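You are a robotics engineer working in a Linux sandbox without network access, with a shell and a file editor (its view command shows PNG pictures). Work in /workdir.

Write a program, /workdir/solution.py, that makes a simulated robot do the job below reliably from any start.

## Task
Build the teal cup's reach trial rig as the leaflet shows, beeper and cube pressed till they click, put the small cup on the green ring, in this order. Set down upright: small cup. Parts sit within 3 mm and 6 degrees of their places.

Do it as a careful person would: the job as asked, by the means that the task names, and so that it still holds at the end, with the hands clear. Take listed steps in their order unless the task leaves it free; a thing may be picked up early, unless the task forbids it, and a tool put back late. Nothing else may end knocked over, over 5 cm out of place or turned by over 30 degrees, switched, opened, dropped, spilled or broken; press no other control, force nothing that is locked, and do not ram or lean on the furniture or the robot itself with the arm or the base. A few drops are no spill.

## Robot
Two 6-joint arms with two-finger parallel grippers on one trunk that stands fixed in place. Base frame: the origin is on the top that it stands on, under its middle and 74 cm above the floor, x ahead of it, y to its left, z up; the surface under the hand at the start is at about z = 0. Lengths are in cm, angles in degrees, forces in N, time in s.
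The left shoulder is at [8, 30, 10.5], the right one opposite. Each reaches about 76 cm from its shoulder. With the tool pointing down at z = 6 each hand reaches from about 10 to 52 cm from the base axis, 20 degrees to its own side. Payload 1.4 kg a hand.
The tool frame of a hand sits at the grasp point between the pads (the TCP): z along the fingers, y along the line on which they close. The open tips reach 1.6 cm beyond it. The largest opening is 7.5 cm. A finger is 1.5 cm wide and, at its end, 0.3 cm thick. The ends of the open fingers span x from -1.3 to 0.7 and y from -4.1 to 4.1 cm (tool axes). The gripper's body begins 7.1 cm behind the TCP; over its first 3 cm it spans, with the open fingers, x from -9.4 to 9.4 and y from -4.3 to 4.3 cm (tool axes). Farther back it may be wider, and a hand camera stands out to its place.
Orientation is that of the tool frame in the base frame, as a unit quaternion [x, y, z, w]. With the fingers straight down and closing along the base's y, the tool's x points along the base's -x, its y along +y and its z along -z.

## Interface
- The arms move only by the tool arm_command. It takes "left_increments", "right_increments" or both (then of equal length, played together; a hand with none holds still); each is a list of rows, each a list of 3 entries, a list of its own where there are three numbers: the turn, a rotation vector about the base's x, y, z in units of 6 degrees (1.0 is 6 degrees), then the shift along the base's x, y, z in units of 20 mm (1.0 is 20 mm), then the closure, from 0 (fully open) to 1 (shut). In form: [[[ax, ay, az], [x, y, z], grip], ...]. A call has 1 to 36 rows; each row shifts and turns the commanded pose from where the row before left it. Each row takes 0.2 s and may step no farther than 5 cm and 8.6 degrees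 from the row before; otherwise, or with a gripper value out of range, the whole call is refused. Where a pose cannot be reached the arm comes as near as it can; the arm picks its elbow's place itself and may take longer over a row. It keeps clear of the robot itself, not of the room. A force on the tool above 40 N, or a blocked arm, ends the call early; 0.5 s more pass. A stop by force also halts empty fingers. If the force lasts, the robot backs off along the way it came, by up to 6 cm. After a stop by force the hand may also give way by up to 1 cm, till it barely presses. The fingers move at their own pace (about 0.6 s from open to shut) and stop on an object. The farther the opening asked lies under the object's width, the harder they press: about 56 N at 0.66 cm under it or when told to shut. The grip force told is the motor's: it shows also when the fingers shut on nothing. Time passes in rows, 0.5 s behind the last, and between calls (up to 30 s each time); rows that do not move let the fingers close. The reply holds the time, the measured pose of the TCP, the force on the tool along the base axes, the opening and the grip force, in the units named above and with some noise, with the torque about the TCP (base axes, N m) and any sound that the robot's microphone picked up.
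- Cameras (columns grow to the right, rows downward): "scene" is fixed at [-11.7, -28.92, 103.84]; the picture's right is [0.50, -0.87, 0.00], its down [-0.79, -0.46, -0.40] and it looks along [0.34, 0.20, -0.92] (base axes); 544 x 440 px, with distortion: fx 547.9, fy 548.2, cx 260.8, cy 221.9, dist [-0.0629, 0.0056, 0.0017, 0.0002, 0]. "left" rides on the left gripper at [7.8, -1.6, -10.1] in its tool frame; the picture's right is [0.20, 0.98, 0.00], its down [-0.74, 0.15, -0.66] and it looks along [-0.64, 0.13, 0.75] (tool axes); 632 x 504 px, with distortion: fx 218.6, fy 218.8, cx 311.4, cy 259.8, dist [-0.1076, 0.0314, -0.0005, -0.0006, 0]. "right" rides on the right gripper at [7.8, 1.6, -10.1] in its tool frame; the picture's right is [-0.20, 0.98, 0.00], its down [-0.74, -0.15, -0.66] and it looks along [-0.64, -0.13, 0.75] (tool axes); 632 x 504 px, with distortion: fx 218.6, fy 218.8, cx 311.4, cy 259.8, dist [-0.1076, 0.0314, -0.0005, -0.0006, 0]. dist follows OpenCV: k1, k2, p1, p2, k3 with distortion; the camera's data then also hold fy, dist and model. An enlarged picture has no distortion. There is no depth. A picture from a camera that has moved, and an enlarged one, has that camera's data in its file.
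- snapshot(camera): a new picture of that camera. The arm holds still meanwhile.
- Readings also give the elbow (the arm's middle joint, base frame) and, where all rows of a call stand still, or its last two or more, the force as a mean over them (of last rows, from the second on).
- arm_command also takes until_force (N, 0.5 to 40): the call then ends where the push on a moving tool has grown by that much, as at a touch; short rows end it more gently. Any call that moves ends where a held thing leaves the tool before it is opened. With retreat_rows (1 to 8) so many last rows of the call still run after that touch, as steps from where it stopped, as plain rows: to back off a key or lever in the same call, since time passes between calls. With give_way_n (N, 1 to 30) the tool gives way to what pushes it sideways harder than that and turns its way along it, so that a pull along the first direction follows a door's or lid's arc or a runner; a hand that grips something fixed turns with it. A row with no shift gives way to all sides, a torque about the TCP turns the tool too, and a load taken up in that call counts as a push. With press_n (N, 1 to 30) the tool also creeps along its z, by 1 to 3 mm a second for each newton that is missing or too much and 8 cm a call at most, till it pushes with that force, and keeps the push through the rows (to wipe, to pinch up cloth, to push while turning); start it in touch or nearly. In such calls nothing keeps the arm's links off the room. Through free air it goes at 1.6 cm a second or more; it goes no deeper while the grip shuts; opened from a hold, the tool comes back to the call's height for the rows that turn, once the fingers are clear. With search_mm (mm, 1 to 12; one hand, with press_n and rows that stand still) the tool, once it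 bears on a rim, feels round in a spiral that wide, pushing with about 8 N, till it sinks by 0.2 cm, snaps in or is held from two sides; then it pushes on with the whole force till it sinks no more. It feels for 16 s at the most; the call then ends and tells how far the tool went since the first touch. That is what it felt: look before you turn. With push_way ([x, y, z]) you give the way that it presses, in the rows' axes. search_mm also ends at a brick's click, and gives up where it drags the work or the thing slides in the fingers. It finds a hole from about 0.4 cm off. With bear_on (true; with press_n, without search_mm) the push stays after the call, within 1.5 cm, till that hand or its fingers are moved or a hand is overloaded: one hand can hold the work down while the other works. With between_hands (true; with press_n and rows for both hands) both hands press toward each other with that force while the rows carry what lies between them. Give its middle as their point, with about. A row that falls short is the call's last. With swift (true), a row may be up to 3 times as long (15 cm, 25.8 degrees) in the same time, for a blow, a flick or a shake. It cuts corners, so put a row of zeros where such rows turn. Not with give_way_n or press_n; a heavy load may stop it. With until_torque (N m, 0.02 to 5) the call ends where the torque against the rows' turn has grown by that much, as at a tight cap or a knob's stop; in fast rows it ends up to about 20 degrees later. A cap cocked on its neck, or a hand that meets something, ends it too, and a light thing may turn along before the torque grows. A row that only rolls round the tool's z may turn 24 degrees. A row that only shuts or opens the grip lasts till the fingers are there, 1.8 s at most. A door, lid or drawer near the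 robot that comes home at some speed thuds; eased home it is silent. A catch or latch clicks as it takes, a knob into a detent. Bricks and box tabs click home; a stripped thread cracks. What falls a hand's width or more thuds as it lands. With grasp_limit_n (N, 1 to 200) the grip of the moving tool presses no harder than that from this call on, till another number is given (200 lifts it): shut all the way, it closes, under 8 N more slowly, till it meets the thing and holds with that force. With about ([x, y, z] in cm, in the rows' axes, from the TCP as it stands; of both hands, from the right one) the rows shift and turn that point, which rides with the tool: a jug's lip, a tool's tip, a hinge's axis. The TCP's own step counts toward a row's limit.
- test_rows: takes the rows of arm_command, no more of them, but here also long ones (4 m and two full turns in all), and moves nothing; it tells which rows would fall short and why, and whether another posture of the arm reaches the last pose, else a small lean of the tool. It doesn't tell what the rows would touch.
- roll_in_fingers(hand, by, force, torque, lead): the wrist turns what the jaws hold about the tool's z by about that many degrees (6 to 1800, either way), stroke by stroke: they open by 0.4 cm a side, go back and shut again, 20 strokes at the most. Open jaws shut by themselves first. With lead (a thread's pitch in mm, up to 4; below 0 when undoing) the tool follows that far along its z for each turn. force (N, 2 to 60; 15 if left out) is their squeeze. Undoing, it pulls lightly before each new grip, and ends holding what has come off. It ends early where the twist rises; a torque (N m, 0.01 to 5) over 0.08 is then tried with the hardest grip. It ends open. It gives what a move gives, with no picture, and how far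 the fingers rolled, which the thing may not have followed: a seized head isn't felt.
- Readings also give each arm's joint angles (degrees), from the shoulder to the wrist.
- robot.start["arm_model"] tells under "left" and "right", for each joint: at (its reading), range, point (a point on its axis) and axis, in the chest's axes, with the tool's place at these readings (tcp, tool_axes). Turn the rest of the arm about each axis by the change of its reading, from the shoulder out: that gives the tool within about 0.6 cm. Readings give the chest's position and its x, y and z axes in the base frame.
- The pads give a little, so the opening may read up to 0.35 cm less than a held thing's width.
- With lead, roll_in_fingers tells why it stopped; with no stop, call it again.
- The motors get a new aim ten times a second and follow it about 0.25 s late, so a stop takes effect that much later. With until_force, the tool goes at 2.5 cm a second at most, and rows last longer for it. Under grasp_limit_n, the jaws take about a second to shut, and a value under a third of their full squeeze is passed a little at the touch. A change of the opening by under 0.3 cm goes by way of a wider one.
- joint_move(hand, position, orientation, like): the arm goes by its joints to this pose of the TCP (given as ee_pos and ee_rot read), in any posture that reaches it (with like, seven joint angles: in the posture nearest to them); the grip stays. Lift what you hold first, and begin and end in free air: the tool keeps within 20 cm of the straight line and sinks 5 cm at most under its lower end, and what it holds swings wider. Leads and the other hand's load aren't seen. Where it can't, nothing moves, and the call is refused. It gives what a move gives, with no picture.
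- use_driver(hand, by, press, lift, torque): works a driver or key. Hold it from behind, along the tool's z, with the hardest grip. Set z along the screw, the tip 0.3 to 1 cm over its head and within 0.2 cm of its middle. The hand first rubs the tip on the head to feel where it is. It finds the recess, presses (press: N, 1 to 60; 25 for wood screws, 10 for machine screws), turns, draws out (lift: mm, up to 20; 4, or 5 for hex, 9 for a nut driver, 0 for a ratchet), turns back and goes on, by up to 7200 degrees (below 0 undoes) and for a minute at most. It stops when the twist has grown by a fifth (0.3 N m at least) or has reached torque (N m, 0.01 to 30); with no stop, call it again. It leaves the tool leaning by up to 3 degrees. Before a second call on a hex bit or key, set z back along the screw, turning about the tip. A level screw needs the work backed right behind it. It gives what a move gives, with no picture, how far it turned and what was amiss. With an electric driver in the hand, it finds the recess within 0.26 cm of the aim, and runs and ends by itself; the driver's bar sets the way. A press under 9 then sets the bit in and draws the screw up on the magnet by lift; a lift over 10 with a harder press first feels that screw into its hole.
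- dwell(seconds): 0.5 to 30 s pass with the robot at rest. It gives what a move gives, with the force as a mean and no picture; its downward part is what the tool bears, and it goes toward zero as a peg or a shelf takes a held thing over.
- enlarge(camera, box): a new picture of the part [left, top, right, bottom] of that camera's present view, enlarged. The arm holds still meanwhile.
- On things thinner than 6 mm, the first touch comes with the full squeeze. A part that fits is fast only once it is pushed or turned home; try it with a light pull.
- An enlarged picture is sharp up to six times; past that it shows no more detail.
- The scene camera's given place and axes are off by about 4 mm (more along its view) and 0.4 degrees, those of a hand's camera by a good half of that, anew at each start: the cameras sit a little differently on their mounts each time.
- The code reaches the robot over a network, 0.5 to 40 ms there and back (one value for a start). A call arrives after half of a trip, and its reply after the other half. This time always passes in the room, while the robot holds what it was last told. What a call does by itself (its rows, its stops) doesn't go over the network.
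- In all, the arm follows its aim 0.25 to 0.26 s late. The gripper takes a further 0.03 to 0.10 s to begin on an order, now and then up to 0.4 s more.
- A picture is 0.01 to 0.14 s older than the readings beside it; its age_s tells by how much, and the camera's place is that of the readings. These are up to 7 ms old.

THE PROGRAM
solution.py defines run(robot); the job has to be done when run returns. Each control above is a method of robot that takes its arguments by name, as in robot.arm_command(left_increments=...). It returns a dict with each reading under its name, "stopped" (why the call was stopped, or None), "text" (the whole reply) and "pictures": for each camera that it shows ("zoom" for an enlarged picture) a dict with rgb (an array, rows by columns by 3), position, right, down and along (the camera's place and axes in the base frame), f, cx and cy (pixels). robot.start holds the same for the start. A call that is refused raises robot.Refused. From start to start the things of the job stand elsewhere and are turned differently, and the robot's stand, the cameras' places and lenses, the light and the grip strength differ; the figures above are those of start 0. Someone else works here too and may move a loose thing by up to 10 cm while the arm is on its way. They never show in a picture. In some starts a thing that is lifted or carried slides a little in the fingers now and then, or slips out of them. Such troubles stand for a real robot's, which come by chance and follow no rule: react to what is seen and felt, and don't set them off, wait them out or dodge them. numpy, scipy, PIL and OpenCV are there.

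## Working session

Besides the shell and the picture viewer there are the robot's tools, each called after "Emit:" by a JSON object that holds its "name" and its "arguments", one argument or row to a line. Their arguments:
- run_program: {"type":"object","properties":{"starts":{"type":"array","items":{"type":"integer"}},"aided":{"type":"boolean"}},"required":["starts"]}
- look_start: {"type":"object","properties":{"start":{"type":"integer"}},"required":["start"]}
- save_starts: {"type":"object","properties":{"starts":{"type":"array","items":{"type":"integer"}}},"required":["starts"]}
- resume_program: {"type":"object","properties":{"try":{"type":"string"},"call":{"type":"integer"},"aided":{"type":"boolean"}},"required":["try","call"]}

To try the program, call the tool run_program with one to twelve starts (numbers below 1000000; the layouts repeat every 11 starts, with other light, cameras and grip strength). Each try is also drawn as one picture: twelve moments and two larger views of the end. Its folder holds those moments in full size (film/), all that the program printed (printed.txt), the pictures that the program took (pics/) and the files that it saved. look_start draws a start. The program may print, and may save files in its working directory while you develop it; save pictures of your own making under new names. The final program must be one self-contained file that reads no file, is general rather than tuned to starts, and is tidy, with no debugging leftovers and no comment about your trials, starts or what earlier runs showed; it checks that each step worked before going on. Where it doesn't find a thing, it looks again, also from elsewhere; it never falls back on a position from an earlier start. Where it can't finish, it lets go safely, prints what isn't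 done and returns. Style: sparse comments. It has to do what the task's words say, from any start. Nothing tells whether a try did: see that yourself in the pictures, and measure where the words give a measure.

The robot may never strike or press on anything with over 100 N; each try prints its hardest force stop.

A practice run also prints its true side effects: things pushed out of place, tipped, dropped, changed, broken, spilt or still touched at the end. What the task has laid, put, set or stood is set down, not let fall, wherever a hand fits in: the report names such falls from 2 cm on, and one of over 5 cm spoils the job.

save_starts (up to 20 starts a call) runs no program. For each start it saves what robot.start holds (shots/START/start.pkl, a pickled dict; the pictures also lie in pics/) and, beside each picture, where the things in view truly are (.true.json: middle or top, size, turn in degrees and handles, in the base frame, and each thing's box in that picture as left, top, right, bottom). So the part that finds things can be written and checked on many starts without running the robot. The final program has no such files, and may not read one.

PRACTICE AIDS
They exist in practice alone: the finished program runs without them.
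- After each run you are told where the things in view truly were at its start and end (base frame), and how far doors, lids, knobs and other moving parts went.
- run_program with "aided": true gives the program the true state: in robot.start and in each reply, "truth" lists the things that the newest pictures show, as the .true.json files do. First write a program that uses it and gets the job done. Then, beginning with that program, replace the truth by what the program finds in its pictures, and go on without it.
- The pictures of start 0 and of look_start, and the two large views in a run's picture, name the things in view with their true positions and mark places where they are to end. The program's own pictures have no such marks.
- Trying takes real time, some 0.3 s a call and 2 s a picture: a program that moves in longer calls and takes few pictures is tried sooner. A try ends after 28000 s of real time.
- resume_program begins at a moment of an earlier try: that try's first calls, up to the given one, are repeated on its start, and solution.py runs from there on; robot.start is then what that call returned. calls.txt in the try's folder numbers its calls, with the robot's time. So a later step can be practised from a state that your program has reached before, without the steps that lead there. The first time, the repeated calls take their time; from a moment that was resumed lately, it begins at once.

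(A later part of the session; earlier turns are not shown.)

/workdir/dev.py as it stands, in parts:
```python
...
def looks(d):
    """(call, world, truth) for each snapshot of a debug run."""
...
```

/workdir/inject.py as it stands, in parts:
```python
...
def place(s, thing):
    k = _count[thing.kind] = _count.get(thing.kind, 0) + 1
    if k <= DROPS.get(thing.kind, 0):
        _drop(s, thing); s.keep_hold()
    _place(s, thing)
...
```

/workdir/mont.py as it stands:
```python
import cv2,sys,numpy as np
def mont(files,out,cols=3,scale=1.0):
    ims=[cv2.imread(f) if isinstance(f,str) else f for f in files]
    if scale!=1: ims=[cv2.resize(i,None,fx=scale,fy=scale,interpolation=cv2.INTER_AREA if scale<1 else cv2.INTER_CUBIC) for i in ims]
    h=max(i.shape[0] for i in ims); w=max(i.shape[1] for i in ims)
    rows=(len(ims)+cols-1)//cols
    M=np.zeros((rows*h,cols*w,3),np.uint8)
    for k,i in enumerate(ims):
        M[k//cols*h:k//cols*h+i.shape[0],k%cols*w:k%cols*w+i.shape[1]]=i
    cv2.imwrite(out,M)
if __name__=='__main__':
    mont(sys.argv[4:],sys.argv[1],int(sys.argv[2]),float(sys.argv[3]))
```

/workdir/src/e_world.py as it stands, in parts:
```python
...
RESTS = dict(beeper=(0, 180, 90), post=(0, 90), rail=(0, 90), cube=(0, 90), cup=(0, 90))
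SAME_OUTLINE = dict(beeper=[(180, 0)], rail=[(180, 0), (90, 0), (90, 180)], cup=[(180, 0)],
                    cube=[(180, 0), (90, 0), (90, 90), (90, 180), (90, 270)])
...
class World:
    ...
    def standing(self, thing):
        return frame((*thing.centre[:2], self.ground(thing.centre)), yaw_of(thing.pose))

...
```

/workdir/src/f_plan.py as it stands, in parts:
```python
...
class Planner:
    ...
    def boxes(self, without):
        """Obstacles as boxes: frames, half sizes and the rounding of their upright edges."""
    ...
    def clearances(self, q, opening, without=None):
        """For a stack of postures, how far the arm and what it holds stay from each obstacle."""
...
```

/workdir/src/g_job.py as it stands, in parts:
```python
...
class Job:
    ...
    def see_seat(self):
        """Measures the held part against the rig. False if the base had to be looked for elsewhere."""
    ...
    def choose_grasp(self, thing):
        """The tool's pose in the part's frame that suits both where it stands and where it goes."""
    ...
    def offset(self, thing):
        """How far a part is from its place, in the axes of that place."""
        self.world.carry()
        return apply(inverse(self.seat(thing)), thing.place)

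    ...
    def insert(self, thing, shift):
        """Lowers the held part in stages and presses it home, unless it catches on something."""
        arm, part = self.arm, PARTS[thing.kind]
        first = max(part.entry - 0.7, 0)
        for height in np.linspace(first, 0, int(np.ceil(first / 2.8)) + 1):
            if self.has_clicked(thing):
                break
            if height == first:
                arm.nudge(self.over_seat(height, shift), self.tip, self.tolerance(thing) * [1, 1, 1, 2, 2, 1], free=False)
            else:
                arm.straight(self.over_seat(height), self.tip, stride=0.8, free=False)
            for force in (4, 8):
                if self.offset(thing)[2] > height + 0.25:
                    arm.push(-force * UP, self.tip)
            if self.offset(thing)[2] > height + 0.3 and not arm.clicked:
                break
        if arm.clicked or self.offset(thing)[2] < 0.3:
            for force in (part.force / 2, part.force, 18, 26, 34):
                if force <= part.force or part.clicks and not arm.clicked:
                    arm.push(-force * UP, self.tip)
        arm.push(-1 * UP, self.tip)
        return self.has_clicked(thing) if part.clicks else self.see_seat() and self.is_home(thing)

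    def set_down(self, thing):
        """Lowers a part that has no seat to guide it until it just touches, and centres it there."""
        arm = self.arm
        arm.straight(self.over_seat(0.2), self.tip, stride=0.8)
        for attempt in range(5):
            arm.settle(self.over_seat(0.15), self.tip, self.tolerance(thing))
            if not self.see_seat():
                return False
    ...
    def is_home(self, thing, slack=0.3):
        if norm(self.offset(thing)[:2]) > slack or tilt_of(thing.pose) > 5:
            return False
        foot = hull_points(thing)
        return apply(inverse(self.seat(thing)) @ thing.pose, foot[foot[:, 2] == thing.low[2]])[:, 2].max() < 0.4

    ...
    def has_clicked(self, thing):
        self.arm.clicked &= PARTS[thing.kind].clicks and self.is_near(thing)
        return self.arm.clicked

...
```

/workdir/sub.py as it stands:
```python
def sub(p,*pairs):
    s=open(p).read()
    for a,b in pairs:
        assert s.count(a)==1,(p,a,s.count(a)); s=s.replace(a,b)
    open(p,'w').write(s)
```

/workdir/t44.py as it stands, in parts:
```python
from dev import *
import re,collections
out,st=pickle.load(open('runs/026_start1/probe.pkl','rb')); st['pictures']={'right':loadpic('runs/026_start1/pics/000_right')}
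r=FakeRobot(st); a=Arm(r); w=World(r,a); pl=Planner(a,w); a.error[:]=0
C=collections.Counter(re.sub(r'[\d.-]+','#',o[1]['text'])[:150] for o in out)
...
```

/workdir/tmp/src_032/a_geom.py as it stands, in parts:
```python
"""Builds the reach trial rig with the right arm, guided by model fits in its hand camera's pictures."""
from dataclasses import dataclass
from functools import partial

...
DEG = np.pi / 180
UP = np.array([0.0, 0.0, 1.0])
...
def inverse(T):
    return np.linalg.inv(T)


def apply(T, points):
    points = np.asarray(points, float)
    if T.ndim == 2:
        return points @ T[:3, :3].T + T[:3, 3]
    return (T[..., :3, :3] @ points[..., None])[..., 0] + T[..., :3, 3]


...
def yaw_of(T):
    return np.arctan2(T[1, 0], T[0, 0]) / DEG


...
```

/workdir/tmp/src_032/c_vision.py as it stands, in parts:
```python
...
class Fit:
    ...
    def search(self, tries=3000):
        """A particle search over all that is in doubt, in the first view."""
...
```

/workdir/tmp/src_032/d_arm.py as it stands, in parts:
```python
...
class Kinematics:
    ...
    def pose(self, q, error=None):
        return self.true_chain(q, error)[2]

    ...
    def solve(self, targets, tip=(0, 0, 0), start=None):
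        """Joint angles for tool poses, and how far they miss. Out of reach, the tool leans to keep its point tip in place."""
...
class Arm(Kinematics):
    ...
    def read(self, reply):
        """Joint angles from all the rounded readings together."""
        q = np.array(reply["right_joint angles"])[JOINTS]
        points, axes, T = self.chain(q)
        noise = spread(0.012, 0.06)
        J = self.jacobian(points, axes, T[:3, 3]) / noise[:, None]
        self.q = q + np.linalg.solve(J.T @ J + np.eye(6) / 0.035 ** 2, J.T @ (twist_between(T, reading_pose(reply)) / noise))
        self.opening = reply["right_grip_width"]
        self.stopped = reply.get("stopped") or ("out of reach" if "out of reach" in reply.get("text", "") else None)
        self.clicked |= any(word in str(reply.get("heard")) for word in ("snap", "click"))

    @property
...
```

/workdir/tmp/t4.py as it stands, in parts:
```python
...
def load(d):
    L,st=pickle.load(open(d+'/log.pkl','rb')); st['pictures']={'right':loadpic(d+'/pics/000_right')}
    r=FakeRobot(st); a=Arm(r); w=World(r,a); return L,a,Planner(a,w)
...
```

```bash
cd /workdir; cat src/c_vision.py
```

```text
# ---------------------------------------------------------------- fitting shapes to pictures

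class View:
    """A picture with its lens. The pose that goes with it is kept apart, since it is estimated."""

    def __init__(self, picture):
        self.rgb = np.asarray(picture["rgb"], np.float32)
        self.tones = tone(cv2.GaussianBlur(self.rgb, (0, 0), 0.6))
        self.size = np.array(self.rgb.shape[1::-1])
        self.focal = np.array([picture["f"], picture.get("fy") or picture["f"]], float)
        self.centre = np.array([picture["cx"], picture["cy"]], float)
        self.dist = np.zeros(5) if picture.get("dist") is None else np.asarray(picture["dist"], float)
        self.told = frame(picture["position"])
        axes = np.array([picture["right"], picture["down"], picture["along"]], float).T
        self.told[:3, :3] = Rotation.from_matrix(axes).as_matrix()

    def project(self, local):
        xy = local[..., :2] / np.maximum(local[..., 2:], 0.2)
        x, y = xy[..., 0], xy[..., 1]
        k1, k2, p1, p2, k3 = self.dist
        r2 = np.minimum(x * x + y * y, 6.0)
        radial = 1 + r2 * (k1 + r2 * (k2 + r2 * k3))
        bent = np.stack([x * radial + 2 * p1 * x * y + p2 * (r2 + 2 * x * x),
                         y * radial + p1 * (r2 + 2 * y * y) + 2 * p2 * x * y], -1)
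        return bent * self.focal + self.centre

    def inside(self, local, border=4):
        pixels = self.project(local)
        return (local[..., 2] > 2) & (pixels > border).all(-1) & (pixels < self.size - 1 - border).all(-1)


class Outline:
    """Points on the visible edges of some things in one view, with the change of tone to be expected across each."""

    def __init__(self, view, camera, things, fitted, gap=7.0):
        self.view = view
        eye, to_camera = camera[:3, 3], inverse(camera)
        parts = []
        for k in fitted:
            thing = things[k]
            step = np.clip(gap * norm(thing.centre - eye) / view.focal[0], 0.15, thing.radius / 4)
            local_eye = apply(inverse(thing.pose), eye)
            edges = [e for solid in thing.solids for e in solid.edges(local_eye, step)]
            local = np.vstack([e[0] for e in edges])
            parts.append((local, apply(thing.pose, local), np.vstack([e[1] for e in edges]) @ thing.pose[:3, :3].T,
                          np.full(len(local), k)))
        local, points, tangents, owner = (np.concatenate(p) for p in zip(*parts))
        reach = norm(points - eye)
        rays = (points - eye) / reach[:, None]
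        across = np.cross(rays, tangents)
        keep = view.inside(apply(to_camera, points)) & (norm(across) > 0.15)
        keep[keep] = cast(things, eye, rays[keep])[0] > reach[keep] - 0.06
        local, points, tangents, owner, rays = local[keep], points[keep], tangents[keep], owner[keep], rays[keep]
        across = across[keep] / norm(across[keep])[:, None]
        depth, material, normal, _ = zip(*(cast(things, eye, rays + s * across / view.focal[0]) for s in (-1, 1)))
        shade = [np.c_[0.27 * (np.maximum(n[:, 2], 0) - 1), np.zeros((len(n), 2))] for n in normal]
        change = TONES[material[1]] + shade[1] - TONES[material[0]] - shade[0]
        same = material[0] == material[1]
        crease = ((normal[0] * normal[1]).sum(1) < 0.5) | (np.abs(depth[0] - depth[1]) > 0.6)
        unsigned = norm(change) < 0.15
        keep = (~same | crease) & (material[0] != MATERIAL["hand"]) & (material[1] != MATERIAL["hand"])
        keep &= ~unsigned | (material[0] == MATERIAL["metal"]) | (material[1] == MATERIAL["metal"])
        change[unsigned] = [0.2, 0, 0]
        self.local, self.owner, self.change, self.unsigned = local[keep], owner[keep], change[keep], unsigned[keep]
        mirror = [(m == MATERIAL["metal"]) & (n[:, 2] < 0.5) for m, n in zip(material, normal)]
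        self.dimming = ((1.0 * mirror[0] - mirror[1]) * ~np.isin(material, [MATERIAL["slot"], MATERIAL["dark"]]).any(0))[keep]
        self.weight = np.where(same, 0.35, np.clip(norm(change) / 0.45, 0.35, 1.0))[keep]
        seen = apply(to_camera, points[keep])
        pixels = view.project(seen)
        along = view.project(seen + 0.01 * tangents[keep] @ camera[:3, :3]) - pixels
        self.along = along / norm(along)[:, None]
        self.normal = self.along[:, ::-1] * [-1, 1]
        side = view.project(seen + 0.01 * across[keep] @ camera[:3, :3]) - pixels
        self.normal *= np.sign((side * self.normal).sum(1))[:, None]
        self.locate(camera, things)

    def locate(self, camera, things):
        """Pixels of the points, and how they move with the points."""
        self.points = np.zeros_like(self.local)
        for k in np.unique(self.owner):
            self.points[self.owner == k] = apply(things[k].pose, self.local[self.owner == k])
        seen = apply(inverse(camera), self.points)
        self.pixels = self.view.project(seen)
        self.slope = np.stack([self.view.project(seen + 1e-3 * axis) - self.pixels for axis in camera[:3, :3]], -1) / 1e-3

    def strips(self, image, reach, sideways):
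        offsets = np.arange(-reach, reach + 1)
        at = (self.pixels[:, None, None] + sideways[:, None, None] * self.along[:, None, None]
              + offsets[:, None] * self.normal[:, None, None]).astype(np.float32)
        flat = at.reshape(-1, len(offsets), 2)
        rows = [cv2.remap(image, part, None, cv2.INTER_LINEAR, borderMode=cv2.BORDER_REPLICATE)
                for part in np.array_split(flat, len(flat) // 30000 + 1)]
        return np.concatenate(rows).reshape(at.shape[:3] + (3,))

    def response(self, strips):
        """How well each place on the strips shows the expected edge: 1 is its full contrast.

        Upright metal may mirror the table, and then it only dims it.
        """
        step = strips[..., 3:, :] - strips[..., :-3, :]
        step = (step[..., 1:, :] + step[..., :-1, :]) / 2
        size = norm(self.change)[:, None, None]
        match = np.einsum("nabc,nc->nab", step, self.change.astype(np.float32)) / size
        match[self.unsigned] = np.abs(match[self.unsigned])
        stray = np.sqrt(np.maximum((step ** 2).sum(-1) - match ** 2, 0))
        dimming = self.dimming[:, None, None]
        return np.maximum((match - 0.35 * stray) / size, np.where(dimming, dimming * step[..., 0] / 0.35, -1))

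    def field(self, reach):
        """Edge evidence around each point, for trying many poses at once."""
        self.stride = max(3, reach // 6)
        sideways = np.arange(-(reach // self.stride), reach // self.stride + 1) * float(self.stride)
        response = self.response(self.strips(self.view.tones, reach + 2, sideways))
        crest = response >= maximum_filter1d(response, 3, axis=-1)
        return (np.clip((response - 0.1) / 0.35, 0, 1) * crest).astype(np.float32)

    def match(self, reach):
        """Picks the likeliest edge across each point, to a fraction of a pixel."""
        sideways = np.array([-1.5, 0.0, 1.5])
        response = self.response(self.strips(self.view.tones, reach + 4, sideways).mean(1, keepdims=True))[:, 0]
        offsets = np.arange(-reach - 2, reach + 3)
        crest = (response >= maximum_filter1d(response, 3, axis=-1)) & (np.abs(offsets) <= reach)
        merit = np.clip(response - 0.1, 0, 0.7) * crest * np.exp(-(offsets / (reach + 1.0)) ** 2)
        best, rows = np.clip(merit.argmax(1), 2, len(offsets) - 3), np.arange(len(merit))
        self.quality = np.clip((response[rows, best] - 0.12) / 0.25, 0, 1) * (merit.max(1) > 0)
        raw = self.strips(self.view.rgb, reach + 4, sideways).mean(1)
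        around = raw[rows[:, None], best[:, None] + np.arange(5 + 2) - 1]
        direction = around[:, 5] - around[:, 1]
        rise = np.einsum("nkc,nc->nk", np.diff(around, axis=1), direction)
        rise = np.maximum(rise - 0.3 * rise.max(1, keepdims=True), 0) + 1e-6
        fine = (rise * (np.arange(6) - 2.5)).sum(1) / rise.sum(1)
        self.target = self.pixels + (offsets[best] + fine)[:, None] * self.normal

    def error(self):
        return ((self.target - self.pixels) * self.normal).sum(1)

    def agreement(self):
        return self.quality * np.exp(-(self.error() / 1.5) ** 2)


class Fit:
    """Adjusts a camera's pose and the poses of things until their edges lie on those in the camera's pictures.

    shared maps "camera" and some things to 6 x n matrices: their twists for n common errors of one sigma.
    own maps things to such matrices, or just sigmas, for errors of their own.
    Things that are not in used only hide others.
    """

    def __init__(self, views, camera, things, used, shared, own):
        self.views, self.things = views, things
        self.used = [k for k, thing in enumerate(things) if thing in used]
        self.first = {"camera": camera, **{thing: thing.pose for thing in things}}
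        own = {key: np.diag(m) if m.ndim == 1 else m for key, m in own.items()}
        own = {key: m[:, m.any(0)] for key, m in own.items()}
        self.common = start = max([m.shape[1] for m in shared.values()], default=0)
        size = start + sum(m.shape[1] for m in own.values())
        self.doubt = {key: np.zeros((6, size)) for key in {**shared, **own}}
        for key, matrix in shared.items():
            self.doubt[key][:, :self.common] = matrix
        for key, matrix in own.items():
            self.doubt[key][:, start:start + matrix.shape[1]] = matrix
            start += matrix.shape[1]
        self.found, self.information = [], np.eye(size)
        self.set(np.zeros(size))

    def set(self, state):
        self.state = state
        moved = {key: nudged(pose, self.doubt[key] @ state) if key in self.doubt else pose for key, pose in self.first.items()}
        self.camera = moved["camera"]
        for thing in self.things:
            by = thing.carrier
            thing.pose = moved[thing] if by not in moved else moved[by] @ inverse(self.first[by]) @ moved[thing]

    def undo(self):
        self.set(0 * self.state)

    def jacobian(self, outline, direction):
        pull = np.einsum("ni,nij->nj", direction, outline.slope)
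        J = np.zeros((len(pull), len(self.state)))
        for key, matrix in self.doubt.items():
            along = np.array([key in (thing, thing.carrier) for thing in self.things])[outline.owner]
            rows, pivot, sign = (~along, self.camera[:3, 3], -1) if key == "camera" else (along, key.place, 1)
            J[rows] += sign * np.c_[pull[rows], np.cross(outline.points[rows] - pivot, pull[rows])] @ matrix
        return J

    def search(self, tries=3000):
        """A particle search over all that is in doubt, in the first view."""
        outline = Outline(self.views[0], self.camera, self.things, self.used, 10.0)
        if len(outline.owner) < 8:
            return self
        across, along = (self.jacobian(outline, d) for d in (outline.normal, outline.along))
        sigma = np.percentile(norm(across), 80)
        _, effect, basis = np.linalg.svd(across, full_matrices=False)
        basis = basis[:max(1, (effect > 0.3 * len(across) ** 0.5).sum())]
        across, along = ((J @ basis.T).astype(np.float32) for J in (across, along))
        reach = int(np.clip(3 * sigma + 3, 6, 70))
        field = outline.field(reach)
        rows = np.arange(len(field)) * field[0].size
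        random = np.random.default_rng(1)
        states = random.normal(size=(tries, len(basis))) * 1.2
        states[0] = 0
        scale = 0.4
        while True:
            slack = max(1.0, sigma * scale * 0.7)
            pooled = cv2.GaussianBlur(maximum_filter1d(field, 2 * int(round(slack)) + 1, axis=-1).reshape(-1, field.shape[2]),
                                      (2 * int(slack) + 1, 1), 0).ravel()
            moves = states.astype(np.float32)
            i = np.clip(np.rint(moves @ along.T / outline.stride) + field.shape[1] // 2, 0, field.shape[1] - 1)
            j = np.clip(np.rint(moves @ across.T) + reach, 0, 2 * reach)
            score = pooled[rows + (i * field.shape[2] + j).astype(int)] @ outline.weight / outline.weight.sum()
            order = np.argsort(0.002 * (states ** 2).sum(1) - score)
            if sigma * scale < 0.7:
                break
            elite = states[order[:tries // 30]]
            states = np.repeat(elite, 20, axis=0)
            states = np.vstack([elite, states + random.normal(size=states.shape) * scale * random.uniform(0.3, 1, (len(states), 1))])
            scale *= 0.65
        self.set(self.state + states[order[0]] @ basis)
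        return self

    def refine(self, reaches=(6, 4, 3, 2)):
        for reach in reaches:
            outlines = (Outline(view, self.camera, self.things, self.used) for view in self.views)
            self.found = [outline for outline in outlines if len(outline.owner)]
            for outline in self.found:
                outline.match(reach)
            for _ in range(4):
                information, gradient = np.eye(len(self.state)), -self.state
                for outline in self.found:
                    J, error = self.jacobian(outline, outline.normal), outline.error()
                    weight = 0.5 * outline.weight * outline.quality / (1 + (error / (0.3 * reach)) ** 2) ** 1.5
                    information = information + J.T @ (J * weight[:, None])
                    gradient = gradient + J.T @ (weight * error)
                self.information = information
                self.set(self.state + np.linalg.solve(information, gradient))
                for outline in self.found:
                    outline.locate(self.camera, self.things)
        return self

    def support(self, thing, taken=None):
        """The share of a thing's expected edges that the pictures show, and how many were expected.

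        Edges near the pixels in the tree taken don't count, since they would show without the thing too.
        """
        total = agreed = 0.0
        for outline in self.found:
            rows = outline.owner == self.things.index(thing)
            if taken:
                rows &= taken.query(outline.pixels)[0] > 3
            total += outline.weight[rows].sum()
            agreed += (outline.weight * outline.agreement())[rows].sum()
        return agreed / max(total, 1e-6), total

    def support_along(self, way):
        """That share for the edges that tell a place along some way: those that run with it look alike at any."""
        total, agreed = 10.0, 0.0
        for outline in self.found:
            motion = outline.slope @ way
            weight = outline.weight * (np.abs((motion * outline.normal).sum(1)) / norm(motion) + 0.05)
            total, agreed = total + weight.sum(), agreed + weight @ outline.agreement()
        return agreed / total


def surface_marks(things):
    """Points spread over the visible faces of things, with their normals, materials and weights."""
    middle = np.mean([thing.centre for thing in things], axis=0)
    random, found = np.random.default_rng(2), []
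    for way in ((0, 0.1, 1), (1, 0, 0.7), (-1, 0, 0.7), (0, 1, 0.7), (0, -1, 0.7)):
        eye = middle + 40 * np.array(way)
        aims = np.vstack([apply(t.pose, random.uniform(t.low, t.high, (900, 3))) for t in things]) - eye
        rays = aims / norm(aims)[:, None]
        distance, material, normal, owner = cast(things, eye, rays)
        found.append(np.c_[eye + distance[:, None] * rays, normal, material][owner >= 0])
    found = random.permutation(np.vstack(found))
    plain = [m for m in np.unique(found[:, 6]) if m not in (MATERIAL["slot"], MATERIAL["lining"])]
    kinds = [m for m in plain if (found[:, 6] == m).mean() > 0.03]
    found = np.vstack([found[found[:, 6] == m][:120 // max(3, len(kinds))] for m in kinds])
    return found[:, :3], found[:, 3:6], found[:, 6].astype(int)


def paint_maps(view, camera, known, beneath):
    """How likely each pixel is to show each paint, judged against the table.

    Known things are left blank; those that may lie beneath others, only in their own paints.
    """
    grid = np.stack(np.meshgrid(np.arange(10, 42), np.arange(-70, 25), [0]), -1).reshape(-1, 3)
    seen = apply(inverse(camera), grid)
    column, row = view.project(seen[view.inside(seen)]).astype(int).T
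    table = view.tones[row, column]
    table = table[(table[:, 2] > 0.25) & (table[:, 0] > np.percentile(table[:, 0], 40))] if len(table) > 50 else []
    tones = view.tones + (TONES[MATERIAL["wood"]] - np.median(table, axis=0) if len(table) > 20 else 0)
    leeway = [0.3, 0.16, 0.16] + np.abs(TONES) * [0, 0.15, 0.15]
    odds = np.stack([1 / (1 + (((tones - t) / w) ** 2).sum(-1)) ** 2 for t, w in zip(TONES, leeway)])
    maps = (odds / odds.max(0) * np.minimum(1, 6 * np.sqrt(odds))).astype(np.float32)
    streaks = cv2.morphologyEx(tones[..., 0].astype(np.float32), cv2.MORPH_GRADIENT, np.ones((7, 7)))
    grey = maps[[MATERIAL[name] for name in ("white", "metal", "plate", "slot")]].max(0)
    maps[MATERIAL["metal"]] = grey * np.clip(streaks / 0.2, 0.15, 1)
    for thing, solid in ((thing, solid) for thing in known + beneath for solid in thing.solids):
        corners = apply(inverse(camera) @ thing.pose, solid.corners)
        if (corners[:, 2] > 1).all():
            for k in range(len(maps)) if thing in known else [solid.material]:
                cv2.fillConvexPoly(maps[k], cv2.convexHull(view.project(corners).astype(np.int32)), 0.15)
    return maps


def surroundings(pixels, gap):
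    """Points all round stacks of pixels, that far outside their convex hulls."""
    angles = np.arange(12) * np.pi / 6
    ways = np.c_[np.cos(angles), np.sin(angles)].astype(np.float32)
    extremes = np.take_along_axis(pixels, (pixels @ ways.T).argmax(1)[..., None], 1) + gap[:, None, None] * ways
    return (extremes + np.roll(extremes, 1, axis=1)) / 2


def likely_poses(view, camera, maps, things, low, high, count):
    """Scored moves between low and high (x, y, height, two tilts, yaw) that best match a group of things to the paint maps.

    A single thing's paint must also end at its outline.
    """
    points, normals, paints = surface_marks(things)
    random, first, n = np.random.default_rng(3), things[0], len(points)
    marks = np.vstack([points, apply(first.pose, first.corners)]).astype(np.float32)
    kinds = (paints[:, None] == np.unique(paints)).astype(np.float32)
    any_paint = maps[np.unique(paints)].max(0)

    def moves(states):
        turned = nudged(np.eye(4), states * [0, 0, 0, 0, 0, DEG])
        return nudged(turned @ frame(first.centre), states * [1, 1, 1, DEG, DEG, 0]) @ frame(-first.centre)

    def cells(pixels):
        return tuple(np.clip(pixels, 0, view.size - 1).astype(int).T[::-1].swapaxes(1, 2))

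    def score(states):
        poses = (inverse(camera) @ moves(states)).astype(np.float32)
        turned = np.swapaxes(poses[:, :3, :3], 1, 2)
        seen = marks @ turned + poses[:, None, :3, 3]
        pixels, inside = view.project(seen), view.inside(seen, 1)
        facing = np.clip(-3 * (normals.astype(np.float32) @ turned * seen[:, :n]).sum(-1) / norm(seen[:, :n]), 0, 1)
        match = np.where(inside[:, :n], maps[(paints, *cells(pixels[:, :n]))], 0.15) * facing
        weight = 1 / (facing @ kinds + 6)
        total = (match @ kinds * weight).sum(1) / ((facing @ kinds * weight).sum(1) + 0.1)
        if len(things) == 1:
            around = surroundings(pixels[:, n:], 1.5 + 0.25 * view.focal[0] / norm(seen[:, 0]))
            total *= 1 - 0.6 * any_paint[cells(around)].mean(1)
        return total

    states = random.uniform(low * [1, 1, 1, 0, 0, 1], high * [1, 1, 1, 0, 0, 1], (20000, 6))
    scores = np.concatenate([score(part) for part in np.array_split(states, 8)])
    for step in (1.2, 0.8, 0.5, 0.3, 0.3, 0.2, 0.15):
        best = np.argsort(-scores)[:300]
        tried = np.clip(states[best, None] + random.normal(size=(len(best), 12, 6)) * step * [1, 1, 0, 8, 8, 15], low, high)
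        tried[:, 0] = states[best]
        results = (score(tried.reshape(-1, 6)) - 3e-4 * norm(tried[..., 3:5]).ravel() ** 2).reshape(len(best), -1)
        states, scores = tried[np.arange(len(best)), results.argmax(1)], results.max(1)
    chosen = []
    for k in np.argsort(-scores):
        if len(chosen) < count and scores[k] > 0.25 and all(norm(states[k, :2] - states[j, :2]) > 2 for j in chosen):
            chosen.append(k)
    return zip(scores[chosen], moves(states[chosen]))
```

```bash
cd /workdir; cat > t56.py <<'E'
import glob,re
for f in sorted(glob.glob('runs/03[0-5]*/debug.txt')+glob.glob('runs/025*/debug.txt')):
    L=open(f).read().split('\n')
    name=None
    for i,l in enumerate(L):
        if l.startswith('== place'): name=l.split()[2]
        if 'heard: snap' in l:
            seq=[x for x in L[i-2:i+6] if ('] push' in x or '] nudge' in x or 'heard' in x)]
            out=[]
            for x in seq:
                if 'heard' in x: out.append(re.search(r"heard: (\w+)",x).group(1)); continue
                m=re.search(r'F \[([^\]]*)\].*rel \[([^\]]*)\]',x)
                if m:
                    F=[float(v) for v in m.group(1).split()]; r=[float(v) for v in m.group(2).split()]
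                    out.append(f'{F[2]:.0f}N/{r[2]:.2f}')
            print(f.split('/')[1],name,*out)
E
python3 t56.py | awk '{print}' | sort -k2,2 -s | cut -c1-100 | head -130; grep -h -o "heard: [a-z, ]*" runs/*/debug.txt | sort | uniq -c
```

```text
025_start0 beeper snap 1N/0.10 2N/0.07 9N/0.04 1N/0.10
025_start1 beeper -2N/0.81 -2N/0.82 snap 2N/0.13 2N/0.12 8N/0.07 -0N/0.12
025_start2 beeper 1N/0.85 snap 3N/0.05 5N/0.02 9N/-0.02 0N/0.03
025_start3 beeper -0N/0.81 -1N/0.83 snap -1N/0.11 2N/0.08 8N/0.04 0N/0.10
025_start4 beeper 0N/0.86 -1N/0.86 snap -1N/0.12 3N/0.09 8N/0.06 -1N/0.11
025_start5 beeper -1N/0.87 snap 3N/0.12 6N/0.12 9N/0.10 1N/0.13
030_start146 beeper -1N/0.84 1N/0.09 snap -0N/0.05 7N/-0.08 1N/0.00
030_start147 beeper 1N/0.88 0N/0.87 snap 0N/0.08 4N/0.06 8N/0.01 1N/0.07
030_start148 beeper 2N/0.05 3N/0.04 snap 9N/-0.07 1N/-0.02
030_start149 beeper 1N/0.90 snap -1N/0.15 5N/0.14 8N/0.09 0N/0.12
030_start150 beeper 0N/0.84 -1N/0.87 snap -0N/0.12 5N/0.10 10N/0.06 1N/0.12
030_start151 beeper -0N/0.83 0N/0.84 snap 3N/0.11 6N/0.10 10N/0.06 -0N/0.11
031_start146 beeper -1N/0.81 2N/0.16 snap 3N/0.07 9N/0.03 -1N/0.09
031_start147 beeper -1N/0.86 2N/0.11 snap 3N/0.03 9N/-0.01 1N/0.04
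031_start148 beeper -1N/0.80 snap 3N/0.05 5N/0.04 9N/0.01 0N/0.05
031_start152 beeper -0N/0.80 -0N/0.84 snap -1N/0.07 4N/0.03 9N/0.03 1N/0.04
031_start153 beeper -0N/0.85 snap 2N/0.11 0N/0.07 10N/0.03 2N/0.09
031_start154 beeper 1N/0.85 -0N/0.88 snap 2N/0.11 5N/0.09 6N/0.04 2N/0.11
032_start155 beeper -0N/0.87 -0N/0.86 snap 0N/0.19 3N/0.17 8N/0.12 -2N/0.18
032_start156 beeper -0N/0.81 1N/0.80 snap -0N/0.11 3N/0.07 9N/0.01 1N/0.06
032_start157 beeper -1N/0.84 snap -0N/0.17 3N/0.13 7N/0.08 0N/0.12
032_start158 beeper 0N/0.94 snap 2N/0.17 6N/0.15 10N/0.11 1N/0.15
032_start159 beeper -0N/0.84 3N/0.19 snap -1N/0.10 10N/0.08 -0N/0.10
032_start160 beeper -1N/0.89 2N/0.19 snap 0N/0.10 10N/0.05 0N/0.09
032_start161 beeper 0N/0.87 snap 2N/0.10 4N/0.08 8N/0.05 2N/0.09
032_start162 beeper 1N/0.90 0N/0.91 snap 0N/0.12 5N/0.10 9N/0.09 1N/0.12
032_start163 beeper -1N/0.84 3N/0.19 snap 2N/0.09 10N/0.09 0N/0.11
032_start164 beeper -0N/0.90 1N/0.88 snap 1N/0.17 4N/0.17 7N/0.11 -1N/0.18
032_start165 beeper 0N/0.86 snap 0N/0.11 3N/0.11 8N/0.05 1N/0.11
032_start166 beeper 1N/0.75 -0N/0.77 snap 2N/0.11 5N/0.09 10N/0.08 1N/0.11
033_start167 beeper -0N/0.85 -0N/0.86 snap -1N/0.06 4N/0.03 8N/0.00 -0N/0.06
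033_start168 beeper -1N/0.89 2N/0.19 snap -1N/0.09 6N/0.04 -1N/0.09
033_start169 beeper -1N/0.83 0N/0.19 snap 0N/0.06 10N/0.00 -0N/0.05
033_start170 beeper 1N/0.87 2N/0.13 snap 4N/0.04 9N/0.01 0N/0.05
033_start171 beeper -0N/0.87 snap 0N/0.13 4N/0.12 10N/0.08 0N/0.12
033_start172 beeper -0N/0.88 0N/0.88 snap 2N/0.11 3N/0.09 8N/0.08 1N/0.11
035_start173 beeper 3N/0.15 4N/0.14 snap 10N/0.11 pop 2N/0.14
035_start174 beeper -1N/0.82 snap 2N/0.09 6N/0.08 9N/0.09 1N/0.09
035_start175 beeper 2N/0.23 snap 2N/0.13 8N/0.08 1N/0.13
035_start176 beeper -1N/0.82 1N/0.15 snap 5N/0.09 9N/0.03 1N/0.10
035_start177 beeper 2N/0.18 3N/0.16 snap 6N/0.04 0N/0.08
035_start178 beeper -0N/0.88 snap -0N/0.10 3N/0.08 7N/0.04 -0N/0.08
035_start179 beeper -0N/0.83 snap 0N/0.10 5N/0.06 9N/0.03 1N/0.08
035_start180 beeper -0N/0.92 -1N/0.89 snap -0N/0.09 5N/0.05 10N/-0.00 2N/0.06
030_start146 cube 2N/0.03 snap 9N/-0.09 1N/-0.05
030_start149 cube 0N/1.47 1N/0.50 snap 4N/0.04 10N/-0.03 -0N/0.06
030_start150 cube 0N/1.37 1N/0.54 snap 2N/0.03 8N/-0.01 0N/0.06
030_start151 cube -1N/1.47 0N/0.51 snap 6N/-0.00 9N/-0.03 1N/0.03
031_start146 cube 3N/0.04 snap 8N/-0.09 1N/0.00
031_start147 cube 2N/0.06 snap 7N/-0.05 -1N/-0.00
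031_start148 cube 0N/0.59 snap 2N/0.01 9N/-0.00 0N/0.01
031_start152 cube 0N/1.45 1N/0.37 snap 4N/0.09 11N/0.06 1N/0.10
031_start153 cube 0N/0.39 snap 2N/0.04 9N/-0.00 3N/0.07
031_start154 cube 1N/0.42 snap 5N/0.02 11N/-0.05 3N/0.03
032_start155 cube 0N/0.56 snap 4N/0.02 8N/-0.01 1N/0.03
032_start156 cube 0N/1.43 0N/0.51 snap 4N/0.01 12N/-0.05 2N/0.05
032_start157 cube 0N/0.49 snap 3N/-0.02 11N/-0.11 1N/-0.00
032_start158 cube -1N/1.47 0N/0.61 snap 4N/-0.01 8N/-0.06 1N/0.01
032_start159 cube -1N/1.42 1N/0.49 snap 2N/0.07 9N/-0.00 1N/0.04
032_start160 cube -0N/1.50 0N/0.47 snap 6N/0.00 9N/-0.04 2N/0.01
032_start161 cube -0N/0.40 snap 3N/0.01 9N/-0.03 1N/0.04
032_start163 cube 0N/0.51 snap 2N/0.09 6N/0.03 3N/0.05
032_start164 cube 0N/1.48 0N/0.48 snap 3N/-0.01 10N/-0.04 2N/0.03
032_start165 cube 0N/0.50 snap 3N/-0.03 9N/-0.08 1N/0.02
032_start166 cube -1N/1.41 0N/0.59 snap 4N/0.02 9N/-0.02 2N/0.04
      2 heard: pop
    211 heard: snap
      2 heard: thud
      1 heard: thud, thud
```

```bash
cd /workdir; grep -n -B8 -A6 "heard: pop" runs/025_start0/debug.txt | cut -c1-220; python3 - <<'E'
import pickle
L,_=pickle.load(open('runs/035_start173/log.pkl','rb'))
for e in L:
    if e[0]=='arm_command' and e[2].get('heard'): print(repr(e[2]['heard']))
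import glob
for f in glob.glob('runs/*/debug.txt'):
    if 'thud, thud' in open(f).read():
        L,_=pickle.load(open(f.replace('debug.txt','log.pkl'),'rb'))
        for e in L:
            if e[0]=='arm_command' and e[2].get('heard'): print(f,repr(e[2]['heard']))
E
```

```text
94-   !! EXAM 53 post 2 [36.6 -8.   0.9] 90 True true ([36.9, -9.1, 1.0], -10.0, 90)
95-   !! RIGHT 34 > -56 at [ 15. -42.   0.] tilt 0
96-   !! MOVED 54 foam windscreen [ 42.  -11.7   3.7] -> [ 42.2 -11.2   3.5] -59.0 90
97-   !! MOVED 54 microphone [ 47.5 -14.4   2.8] -> [ 45.7 -16.4   3.5] -58.0 90
98-    [54] travel at [36.22 -7.29  6.45] lead [-0.84  1.33  0.96  0.08  2.22 -0.79] F [-2.1  1.7  3.7] w 4.2 
99-the arm was held up; trying again
100-   !! recover post 2 54
101-   !! MOVED 55 microphone [ 45.7 -16.4   3.5] -> [ 45.9 -16.7   2.8] -57.0 82
102:   !! 55 arm_command None ['heard: pop']
103-    [55] straight at [36.18 -7.09  9.52] lead [-0.14 -0.72 -0.44  0.33  0.39  0.06] F [-0.2 -0.2 -1.1] w 4.19 
104-== pick post 2 call 55 t=121.2 cpu=58
105-   !! look_at 55
106-    [56] travel at [34.62 -9.71 18.38] lead [ 0.36 -0.21  1.29 -0.93 -0.1   0.63] F [-2.2 -1.4 -1.5] w 4.19 
107-  fit35 [57] v1 base:0.82/178 board:0.15/5 post 2:0.67/43 cube:0.00/0 beeper:0.99/7 screen:0.00/0 dcam [-0.01  0.03  0.03] [-0.01  0.05 -0.07]
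108-  fit36 [58] v2 post 2:0.64/205 dcam [-0.01 -0.01  0.  ] [ 0.01 -0.    0.01]
'snap'
'pop'
runs/023_start1/debug.txt 'thud'
runs/023_start1/debug.txt 'thud, thud'
```

```bash
cd /workdir; cp -r src tmp/src_035; python3 - <<'E'
from sub import sub
sub('src/a_geom.py',('from dataclasses import dataclass\n','import re\nfrom dataclasses import dataclass\n'))
sub('src/d_arm.py',('''        self.clicked |= any(word in str(reply.get("heard")) for word in ("snap", "click"))
''','''        for sound in re.findall("snap|click|pop", str(reply.get("heard"))):
            self.clicked = sound != "pop"
'''))
sub('src/e_world.py',('rail=[(180, 0), (90, 0), (90, 180)]','rail=[(90, 0), (90, 180)]'))
sub('src/g_job.py',('''        if arm.clicked or self.offset(thing)[2] < 0.3:
            for force in (part.force / 2, part.force, 18, 26, 34):
                if force <= part.force or part.clicks and not arm.clicked:
                    arm.push(-force * UP, self.tip)
        arm.push(-1 * UP, self.tip)
        return self.has_clicked(thing) if part.clicks else self.see_seat() and self.is_home(thing)
''','''        if arm.clicked or self.offset(thing)[2] < 0.3:
            self.press(part)
        else:
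            arm.push(-1 * UP, self.tip)
        return self.has_clicked(thing) if part.clicks else self.see_seat() and self.is_home(thing)

    def press(self, part):
        """Presses a part home and eases off. One that clicks is pressed harder and harder until it stays latched."""
        for force in (part.force, 18, 26, 34):
            for push in (force / 2, force, 1):
                self.arm.push(-push * UP, self.tip)
            if self.arm.clicked or not part.clicks:
                return
'''))
E
grep -n "MOVED\|RIGHT\|LAY\|EXAM\|Setback\|Stopped\|== " runs/035_start174/debug.txt | sed -n '1,200p' | cut -c1-170 | tail -50
```

```text
917:   !! EXAM 505 rail [ 30.  -17.1   1.5] 0 False true ([29.5, -17.4, 1.5], 89.0, 0)
919:   !! RIGHT 16 > 16 at [ 30. -17.   0.] tilt 0
952:   !! EXAM 524 rail [ 29.9 -17.2   1.5] 0 False true ([29.5, -17.5, 1.5], 89.0, 0)
954:   !! RIGHT 12 > 12 at [ 30. -17.   0.] tilt 0
986:   !! EXAM 542 rail [ 30.  -17.2   1.5] 0 False true ([29.5, -17.4, 1.5], 89.0, 0)
988:   !! RIGHT 16 > 16 at [ 30. -17.   0.] tilt 0
1020:   !! EXAM 560 rail [ 29.9 -17.1   1.5] 0 False true ([29.5, -17.4, 1.5], 89.0, 0)
1022:   !! RIGHT 16 > 16 at [ 30. -17.   0.] tilt 0
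1033:Setback: the rail could not be picked up.
1036:== pick rail call 570 t=1085.3 cpu=532
1058:   !! EXAM 579 rail [ 30.  -17.1   1.5] 0 False true ([29.5, -17.4, 1.5], 89.0, 0)
1060:   !! RIGHT 16 > 16 at [ 30. -17.   0.] tilt 0
1069:Setback: the rail has left the fingers.
1073:== pick rail call 589 t=1119.1 cpu=547
1086:   !! EXAM 592 rail [ 30.1 -17.    1.5] 0 False true ([29.6, -17.3, 1.5], 97.0, 0)
1088:   !! RIGHT 16 > 16 at [ 30. -17.   0.] tilt 0
1122:   !! EXAM 612 rail [ 29.7 -17.1   1.5] 0 False true ([29.2, -17.4, 1.5], 90.0, 0)
1124:   !! RIGHT 12 > 12 at [ 30. -17.   0.] tilt 0
1158:   !! EXAM 632 rail [ 30.  -17.1   1.5] 0 False true ([29.5, -17.4, 1.5], 89.0, 0)
1160:   !! RIGHT 16 > 16 at [ 30. -17.   0.] tilt 0
1195:   !! EXAM 653 rail [ 29.8 -17.2   1.5] 0 False true ([29.4, -17.5, 1.5], 89.0, 0)
1197:   !! RIGHT 12 > 12 at [ 30. -17.   0.] tilt 0
1207:Setback: the rail has left the fingers.
1211:== pick rail call 664 t=1255.0 cpu=612
1224:   !! EXAM 667 rail [ 30.2 -17.2   1.5] 0 False true ([29.7, -17.5, 1.5], 92.0, 0)
1226:   !! RIGHT 16 > 16 at [ 30. -17.   0.] tilt 0
1258:   !! EXAM 685 rail [ 29.8 -17.2   1.5] 0 False true ([29.3, -17.5, 1.5], 89.0, 0)
1260:   !! RIGHT 12 > 12 at [ 30. -17.   0.] tilt 0
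1294:   !! EXAM 705 rail [ 29.8 -17.2   1.5] 0 False true ([29.4, -17.5, 1.5], 90.0, 0)
1296:   !! RIGHT 12 > 12 at [ 30. -17.   0.] tilt 0
1329:   !! EXAM 724 rail [ 30.  -17.1   1.5] 0 False true ([29.5, -17.3, 1.5], 90.0, 0)
1331:   !! RIGHT 16 > 16 at [ 30. -17.   0.] tilt 0
1363:   !! EXAM 742 rail [ 29.8 -17.2   1.5] 0 False true ([29.3, -17.5, 1.5], 89.0, 0)
1365:   !! RIGHT 12 > 12 at [ 30. -17.   0.] tilt 0
1400:   !! EXAM 763 rail [ 29.9 -17.1   1.5] 0 False true ([29.4, -17.4, 1.5], 90.0, 0)
1402:   !! RIGHT 12 > 12 at [ 30. -17.   0.] tilt 0
1438:   !! EXAM 785 rail [ 29.8 -17.2   1.5] 0 False true ([29.4, -17.5, 1.5], 89.0, 0)
1440:   !! RIGHT 12 > 12 at [ 30. -17.   0.] tilt 0
1472:   !! EXAM 803 rail [ 29.8 -17.1   1.5] 0 False true ([29.3, -17.4, 1.5], 89.0, 0)
1474:   !! RIGHT 12 > 12 at [ 30. -17.   0.] tilt 0
1487:Setback: the rail could not be picked up.
1490:== pick rail call 815 t=1534.9 cpu=754
1503:Setback: the arm was held up (it fell short).
1506:== pick rail call 824 t=1550.8 cpu=758
1519:   !! EXAM 827 rail [ 29.8 -17.3   1.5] 0 False true ([29.3, -17.6, 1.5], 89.0, 0)
1521:   !! RIGHT 12 > 12 at [ 30. -17.   0.] tilt 0
1553:   !! EXAM 845 rail [ 30.1 -17.1   1.5] 0 False true ([29.6, -17.4, 1.5], 89.0, 0)
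1555:   !! RIGHT 16 > 16 at [ 30. -17.   0.] tilt 0
1565:Setback: the rail has left the fingers.
1566:Stopped: too many setbacks.
```

```bash
cd /workdir; cat dev.py | head -70; sed -n 1,40p t55.py
```

```text
import glob,json,pickle,os,time,sys
for f in sorted(glob.glob('/workdir/src/[a-z]_*.py')): exec(compile(open(f).read(),f,'exec'))
from mont import mont
np.set_printoptions(precision=2,suppress=True,linewidth=170)
def loadpic(f):
    f=f[:-4] if f.endswith('.png') else f
    P=json.load(open(f+'.json')); P['rgb']=cv2.imread(f+'.png')[:,:,::-1].copy(); return P
NAMES={'trial base':'base','slotted post':'post','orange screen':'screen','top rail':'rail','marker cube':'cube','blue beeper':'beeper','small cup':'cup'}
def truth_things(tr):
    out={}
    for t in tr:
        if t['name'] in NAMES:
            n=NAMES[t['name']]
            if n=='post': n='post 2' if 'post 1' in out else 'post 1'
            out[n]=Thing(n,frame([*t['centre'][:2],t['foot_top_z'][0]],t['yaw']))
    if all(k in out for k in KIT):
        A=np.array([KIT[k] for k in KIT]); B=np.array([out[k].place[:2] for k in KIT]); a=A-A.mean(0); b=B-B.mean(0)
        yaw=np.arctan2((a[:,0]*b[:,1]-a[:,1]*b[:,0]).sum(),(a*b).sum())/DEG
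        T=frame((0,0,0),yaw); T[:2,3]=B.mean(0)-T[:2,:2]@A.mean(0); out['board']=Thing('board',T)
    return out
def draw(fit,k=0,s=1,outs=None):
    v=fit.views[k]; im=cv2.resize(v.rgb[:,:,::-1].astype('u1'),None,fx=s,fy=s,interpolation=cv2.INTER_CUBIC)
    for o in (fit.found if outs is None else outs):
        if o.view is v:
            good=(o.quality>0.3)&(np.abs(o.error())<1.2) if hasattr(o,'quality') else np.ones(len(o.pixels),bool)
            for p,g in zip(o.pixels,good):
                cv2.circle(im,tuple(np.rint(((p+.5)*s-.5)*16).astype(int)),16 if s==1 else 22,(0,255,0) if g else (255,0,255),-1,cv2.LINE_AA,4)
    return im
def meas(r,h='right'):
    T=np.eye(4); T[:3,3]=r[h+'_ee_pos']; T[:3,:3]=Rotation.from_quat(r[h+'_ee_rot']).as_matrix(); return T
def shots_of(d):
    log=pickle.load(open(d+'/log.pkl','rb')); files=sorted(f for f in glob.glob(d+'/pics/*.png') if '/000_' not in f)
    out=[]; k=0
    for tag,cmd,r,p in log[1:]:
        if tag=='go': last=r
        if tag in('snap','zoom'):
            P=loadpic(files[k]); k+=1
            if tag=='snap': out.append(dict(r=last,cmd=cmd,views=[View(P)],truth=r.get('truth')))
            else: out[-1]['views'].append(View(P))
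    return log[0][2],out

class FakeRobot:
    def __init__(s,start): s.start=start
def looks(d):
    """(call, world, truth) for each snapshot of a debug run."""
    LOG,st=pickle.load(open(d+'/log.pkl','rb')); st['pictures']={'right':loadpic(d+'/pics/000_right')}; truth=None
    files=sorted(f for f in glob.glob(d+'/pics/*.png') if '/000_' not in f)
    shots=[e for e in LOG if e[0] in('snapshot','enlarge')]
    if len(files)!=len(shots): print('pictures',len(files),'calls',len(shots))
    k=-1
    for e in LOG:
        if e[0] in('snapshot','enlarge'): k+=1
        if e[0]=='snapshot': truth=e[2].get('truth')
        if e[0]=='world':
            c,s=e[1],e[2]
            def make(c=c,s=s,k=k):
                r=FakeRobot(st); a=Arm(r); a.q=s['q']; a.error=s['error'].copy(); a.opening=s['opening']; w=World(r,a); w.covariance=s['cov'].copy(); w.eye=s['eye']
                w.things={n:Thing(n,p) for n,(p,_) in s['things'].items()}
                for n,(_,by) in s['things'].items(): w.things[n].carrier=w.things.get(by,by)
                w.held=w.things.get(s['held']); w.grip=w.first_grip=s["grip"]; w.views=[View(loadpic(files[k]))]
                w.zooms=[View(loadpic(files[k+1]))] if k+1<len(files) and 'zoom' in files[k+1] else []
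                return w
            yield c,s,make,truth
# scan along the length of screen and rail
from dev import *
from multiprocessing import Pool
OFF=0.3*np.arange(-20,21)
def one(d):
    out=[]; L=list(looks(d))
    for n in ('screen','rail'):
        i=[k for k,l in enumerate(L) if l[1]['held']==n][0]
        for tag,k in (('hover',i-2),('near',i-1),('lift',i),('seat',i+2)):
            c,s,make,truth=L[k]; w=make(); w.carry(); t=w.things[n]
            if not w.held:
                helpers=[u for u in w.things.values() if u is not t and norm(u.place-t.place)<22 and u.kind!='cup']
                w.confirm([t],{t:planar(0.3,2)},helpers)
            start=t.pose; way=start[:3,0]*np.sign(start[:3,0]@w.arm.now[:3,0]); r=[]
            for o in OFF:
                w.put(t,frame(o*way)@start)
                f=w.fit([t],{t:w.in_hand(0.8) if w.held else planar(0.12,0.5)}).refine((4,2)); r.append(f.support_along(way)); f.undo()
            out.append((d[-3:],n,tag,np.array(r)))
    return out
if __name__=='__main__':
    R=sum(Pool(2).map(one,sorted(glob.glob('runs/029_start1[34]*')),1),[]); pickle.dump(R,open('tmp/t55.pkl','wb'))
    for n in ('screen','rail'):
        for tag in ('hover','near','lift','seat'):
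            A=np.array([r[3] for r in R if r[1:3]==(n,tag)]); far=np.abs(OFF)>0.7
            print(n,tag,'true',(A[:,20]*100).astype(int),'far',(A[:,far].max(1)*100).astype(int))
```

```bash
cd /workdir; cat > t57.py <<'E'
from dev import *
def job_at(d,call):
    for c,s,make,truth in looks(d):
        if c>=call: break
    w=make(); j=Job.__new__(Job); j.arm=w.arm; j.world=w; j.things=w.things; j.planner=Planner(w.arm,w); j.rest=None; j.sockets={}
    base=w.things['base']
    for n in ('post 1','post 2'): j.sockets[n]=np.sign(apply(inverse(base.pose),w.things[n].place)[0])
    return j,truth
if __name__=='__main__':
    j,truth=job_at('runs/035_start174',523); t=j.things['rail']; t.pose=j.world.standing(t)
    print({n:(u.place.round(1),round(yaw_of(u.pose))) for n,u in j.things.items()})
    g=j.choose_grasp(t); q=j.arm.solve(t.pose@g); print(q, -np.arcsin(g[2,0])/DEG)
    gaps=j.planner.clearances(q[0][None],4.85)[0]; B=j.planner.boxes(None)
    for k in np.argsort(gaps)[:4]: print(k,gaps[k], B[0][k][:3,3] if k<len(B[0]) else None, B[1][k] if k<len(B[0]) else None)
E
OMP_NUM_THREADS=1 python3 t57.py
```

```text
{'base': (array([ 24.8, -39.6,   0. ]), -85), 'board': (array([18.6, -9.2,  0. ]), -91), 'post 1': (array([ 29.6, -31.2,   1.4]), -85), 'post 2': (array([ 31. , -47.1,   1.4]), -85), 'cube': (array([ 18. , -12.7,   0.8]), -91), 'beeper': (array([ 22.3, -33.9,   1.5]), -145), 'screen': (array([ 30.3, -39. ,   3.6]), 95), 'rail': (array([ 30. , -17.2,   0. ]), -91), 'cup': (array([ 25.9, -61.1,   0. ]), 164)}
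(array([ 32.72,  11.45, 117.07,  55.69,  87.67, -56.67]), np.float64(0.002003965888051141)) -0.0
21 -0.35149598121643066 [18.58 -9.23  0.4 ] [12.48  9.    0.4 ]
0 0.44835853576660156 [ 0.  0. -5.] [200. 200.   5.]
39 1.0728154182434082 [ 29.96 -17.19   1.41] [9.47 1.42 0.38]
33 1.3335828323612424 [ 25.2  -14.34   1.6 ] [0.98 0.4  0.8 ]
```

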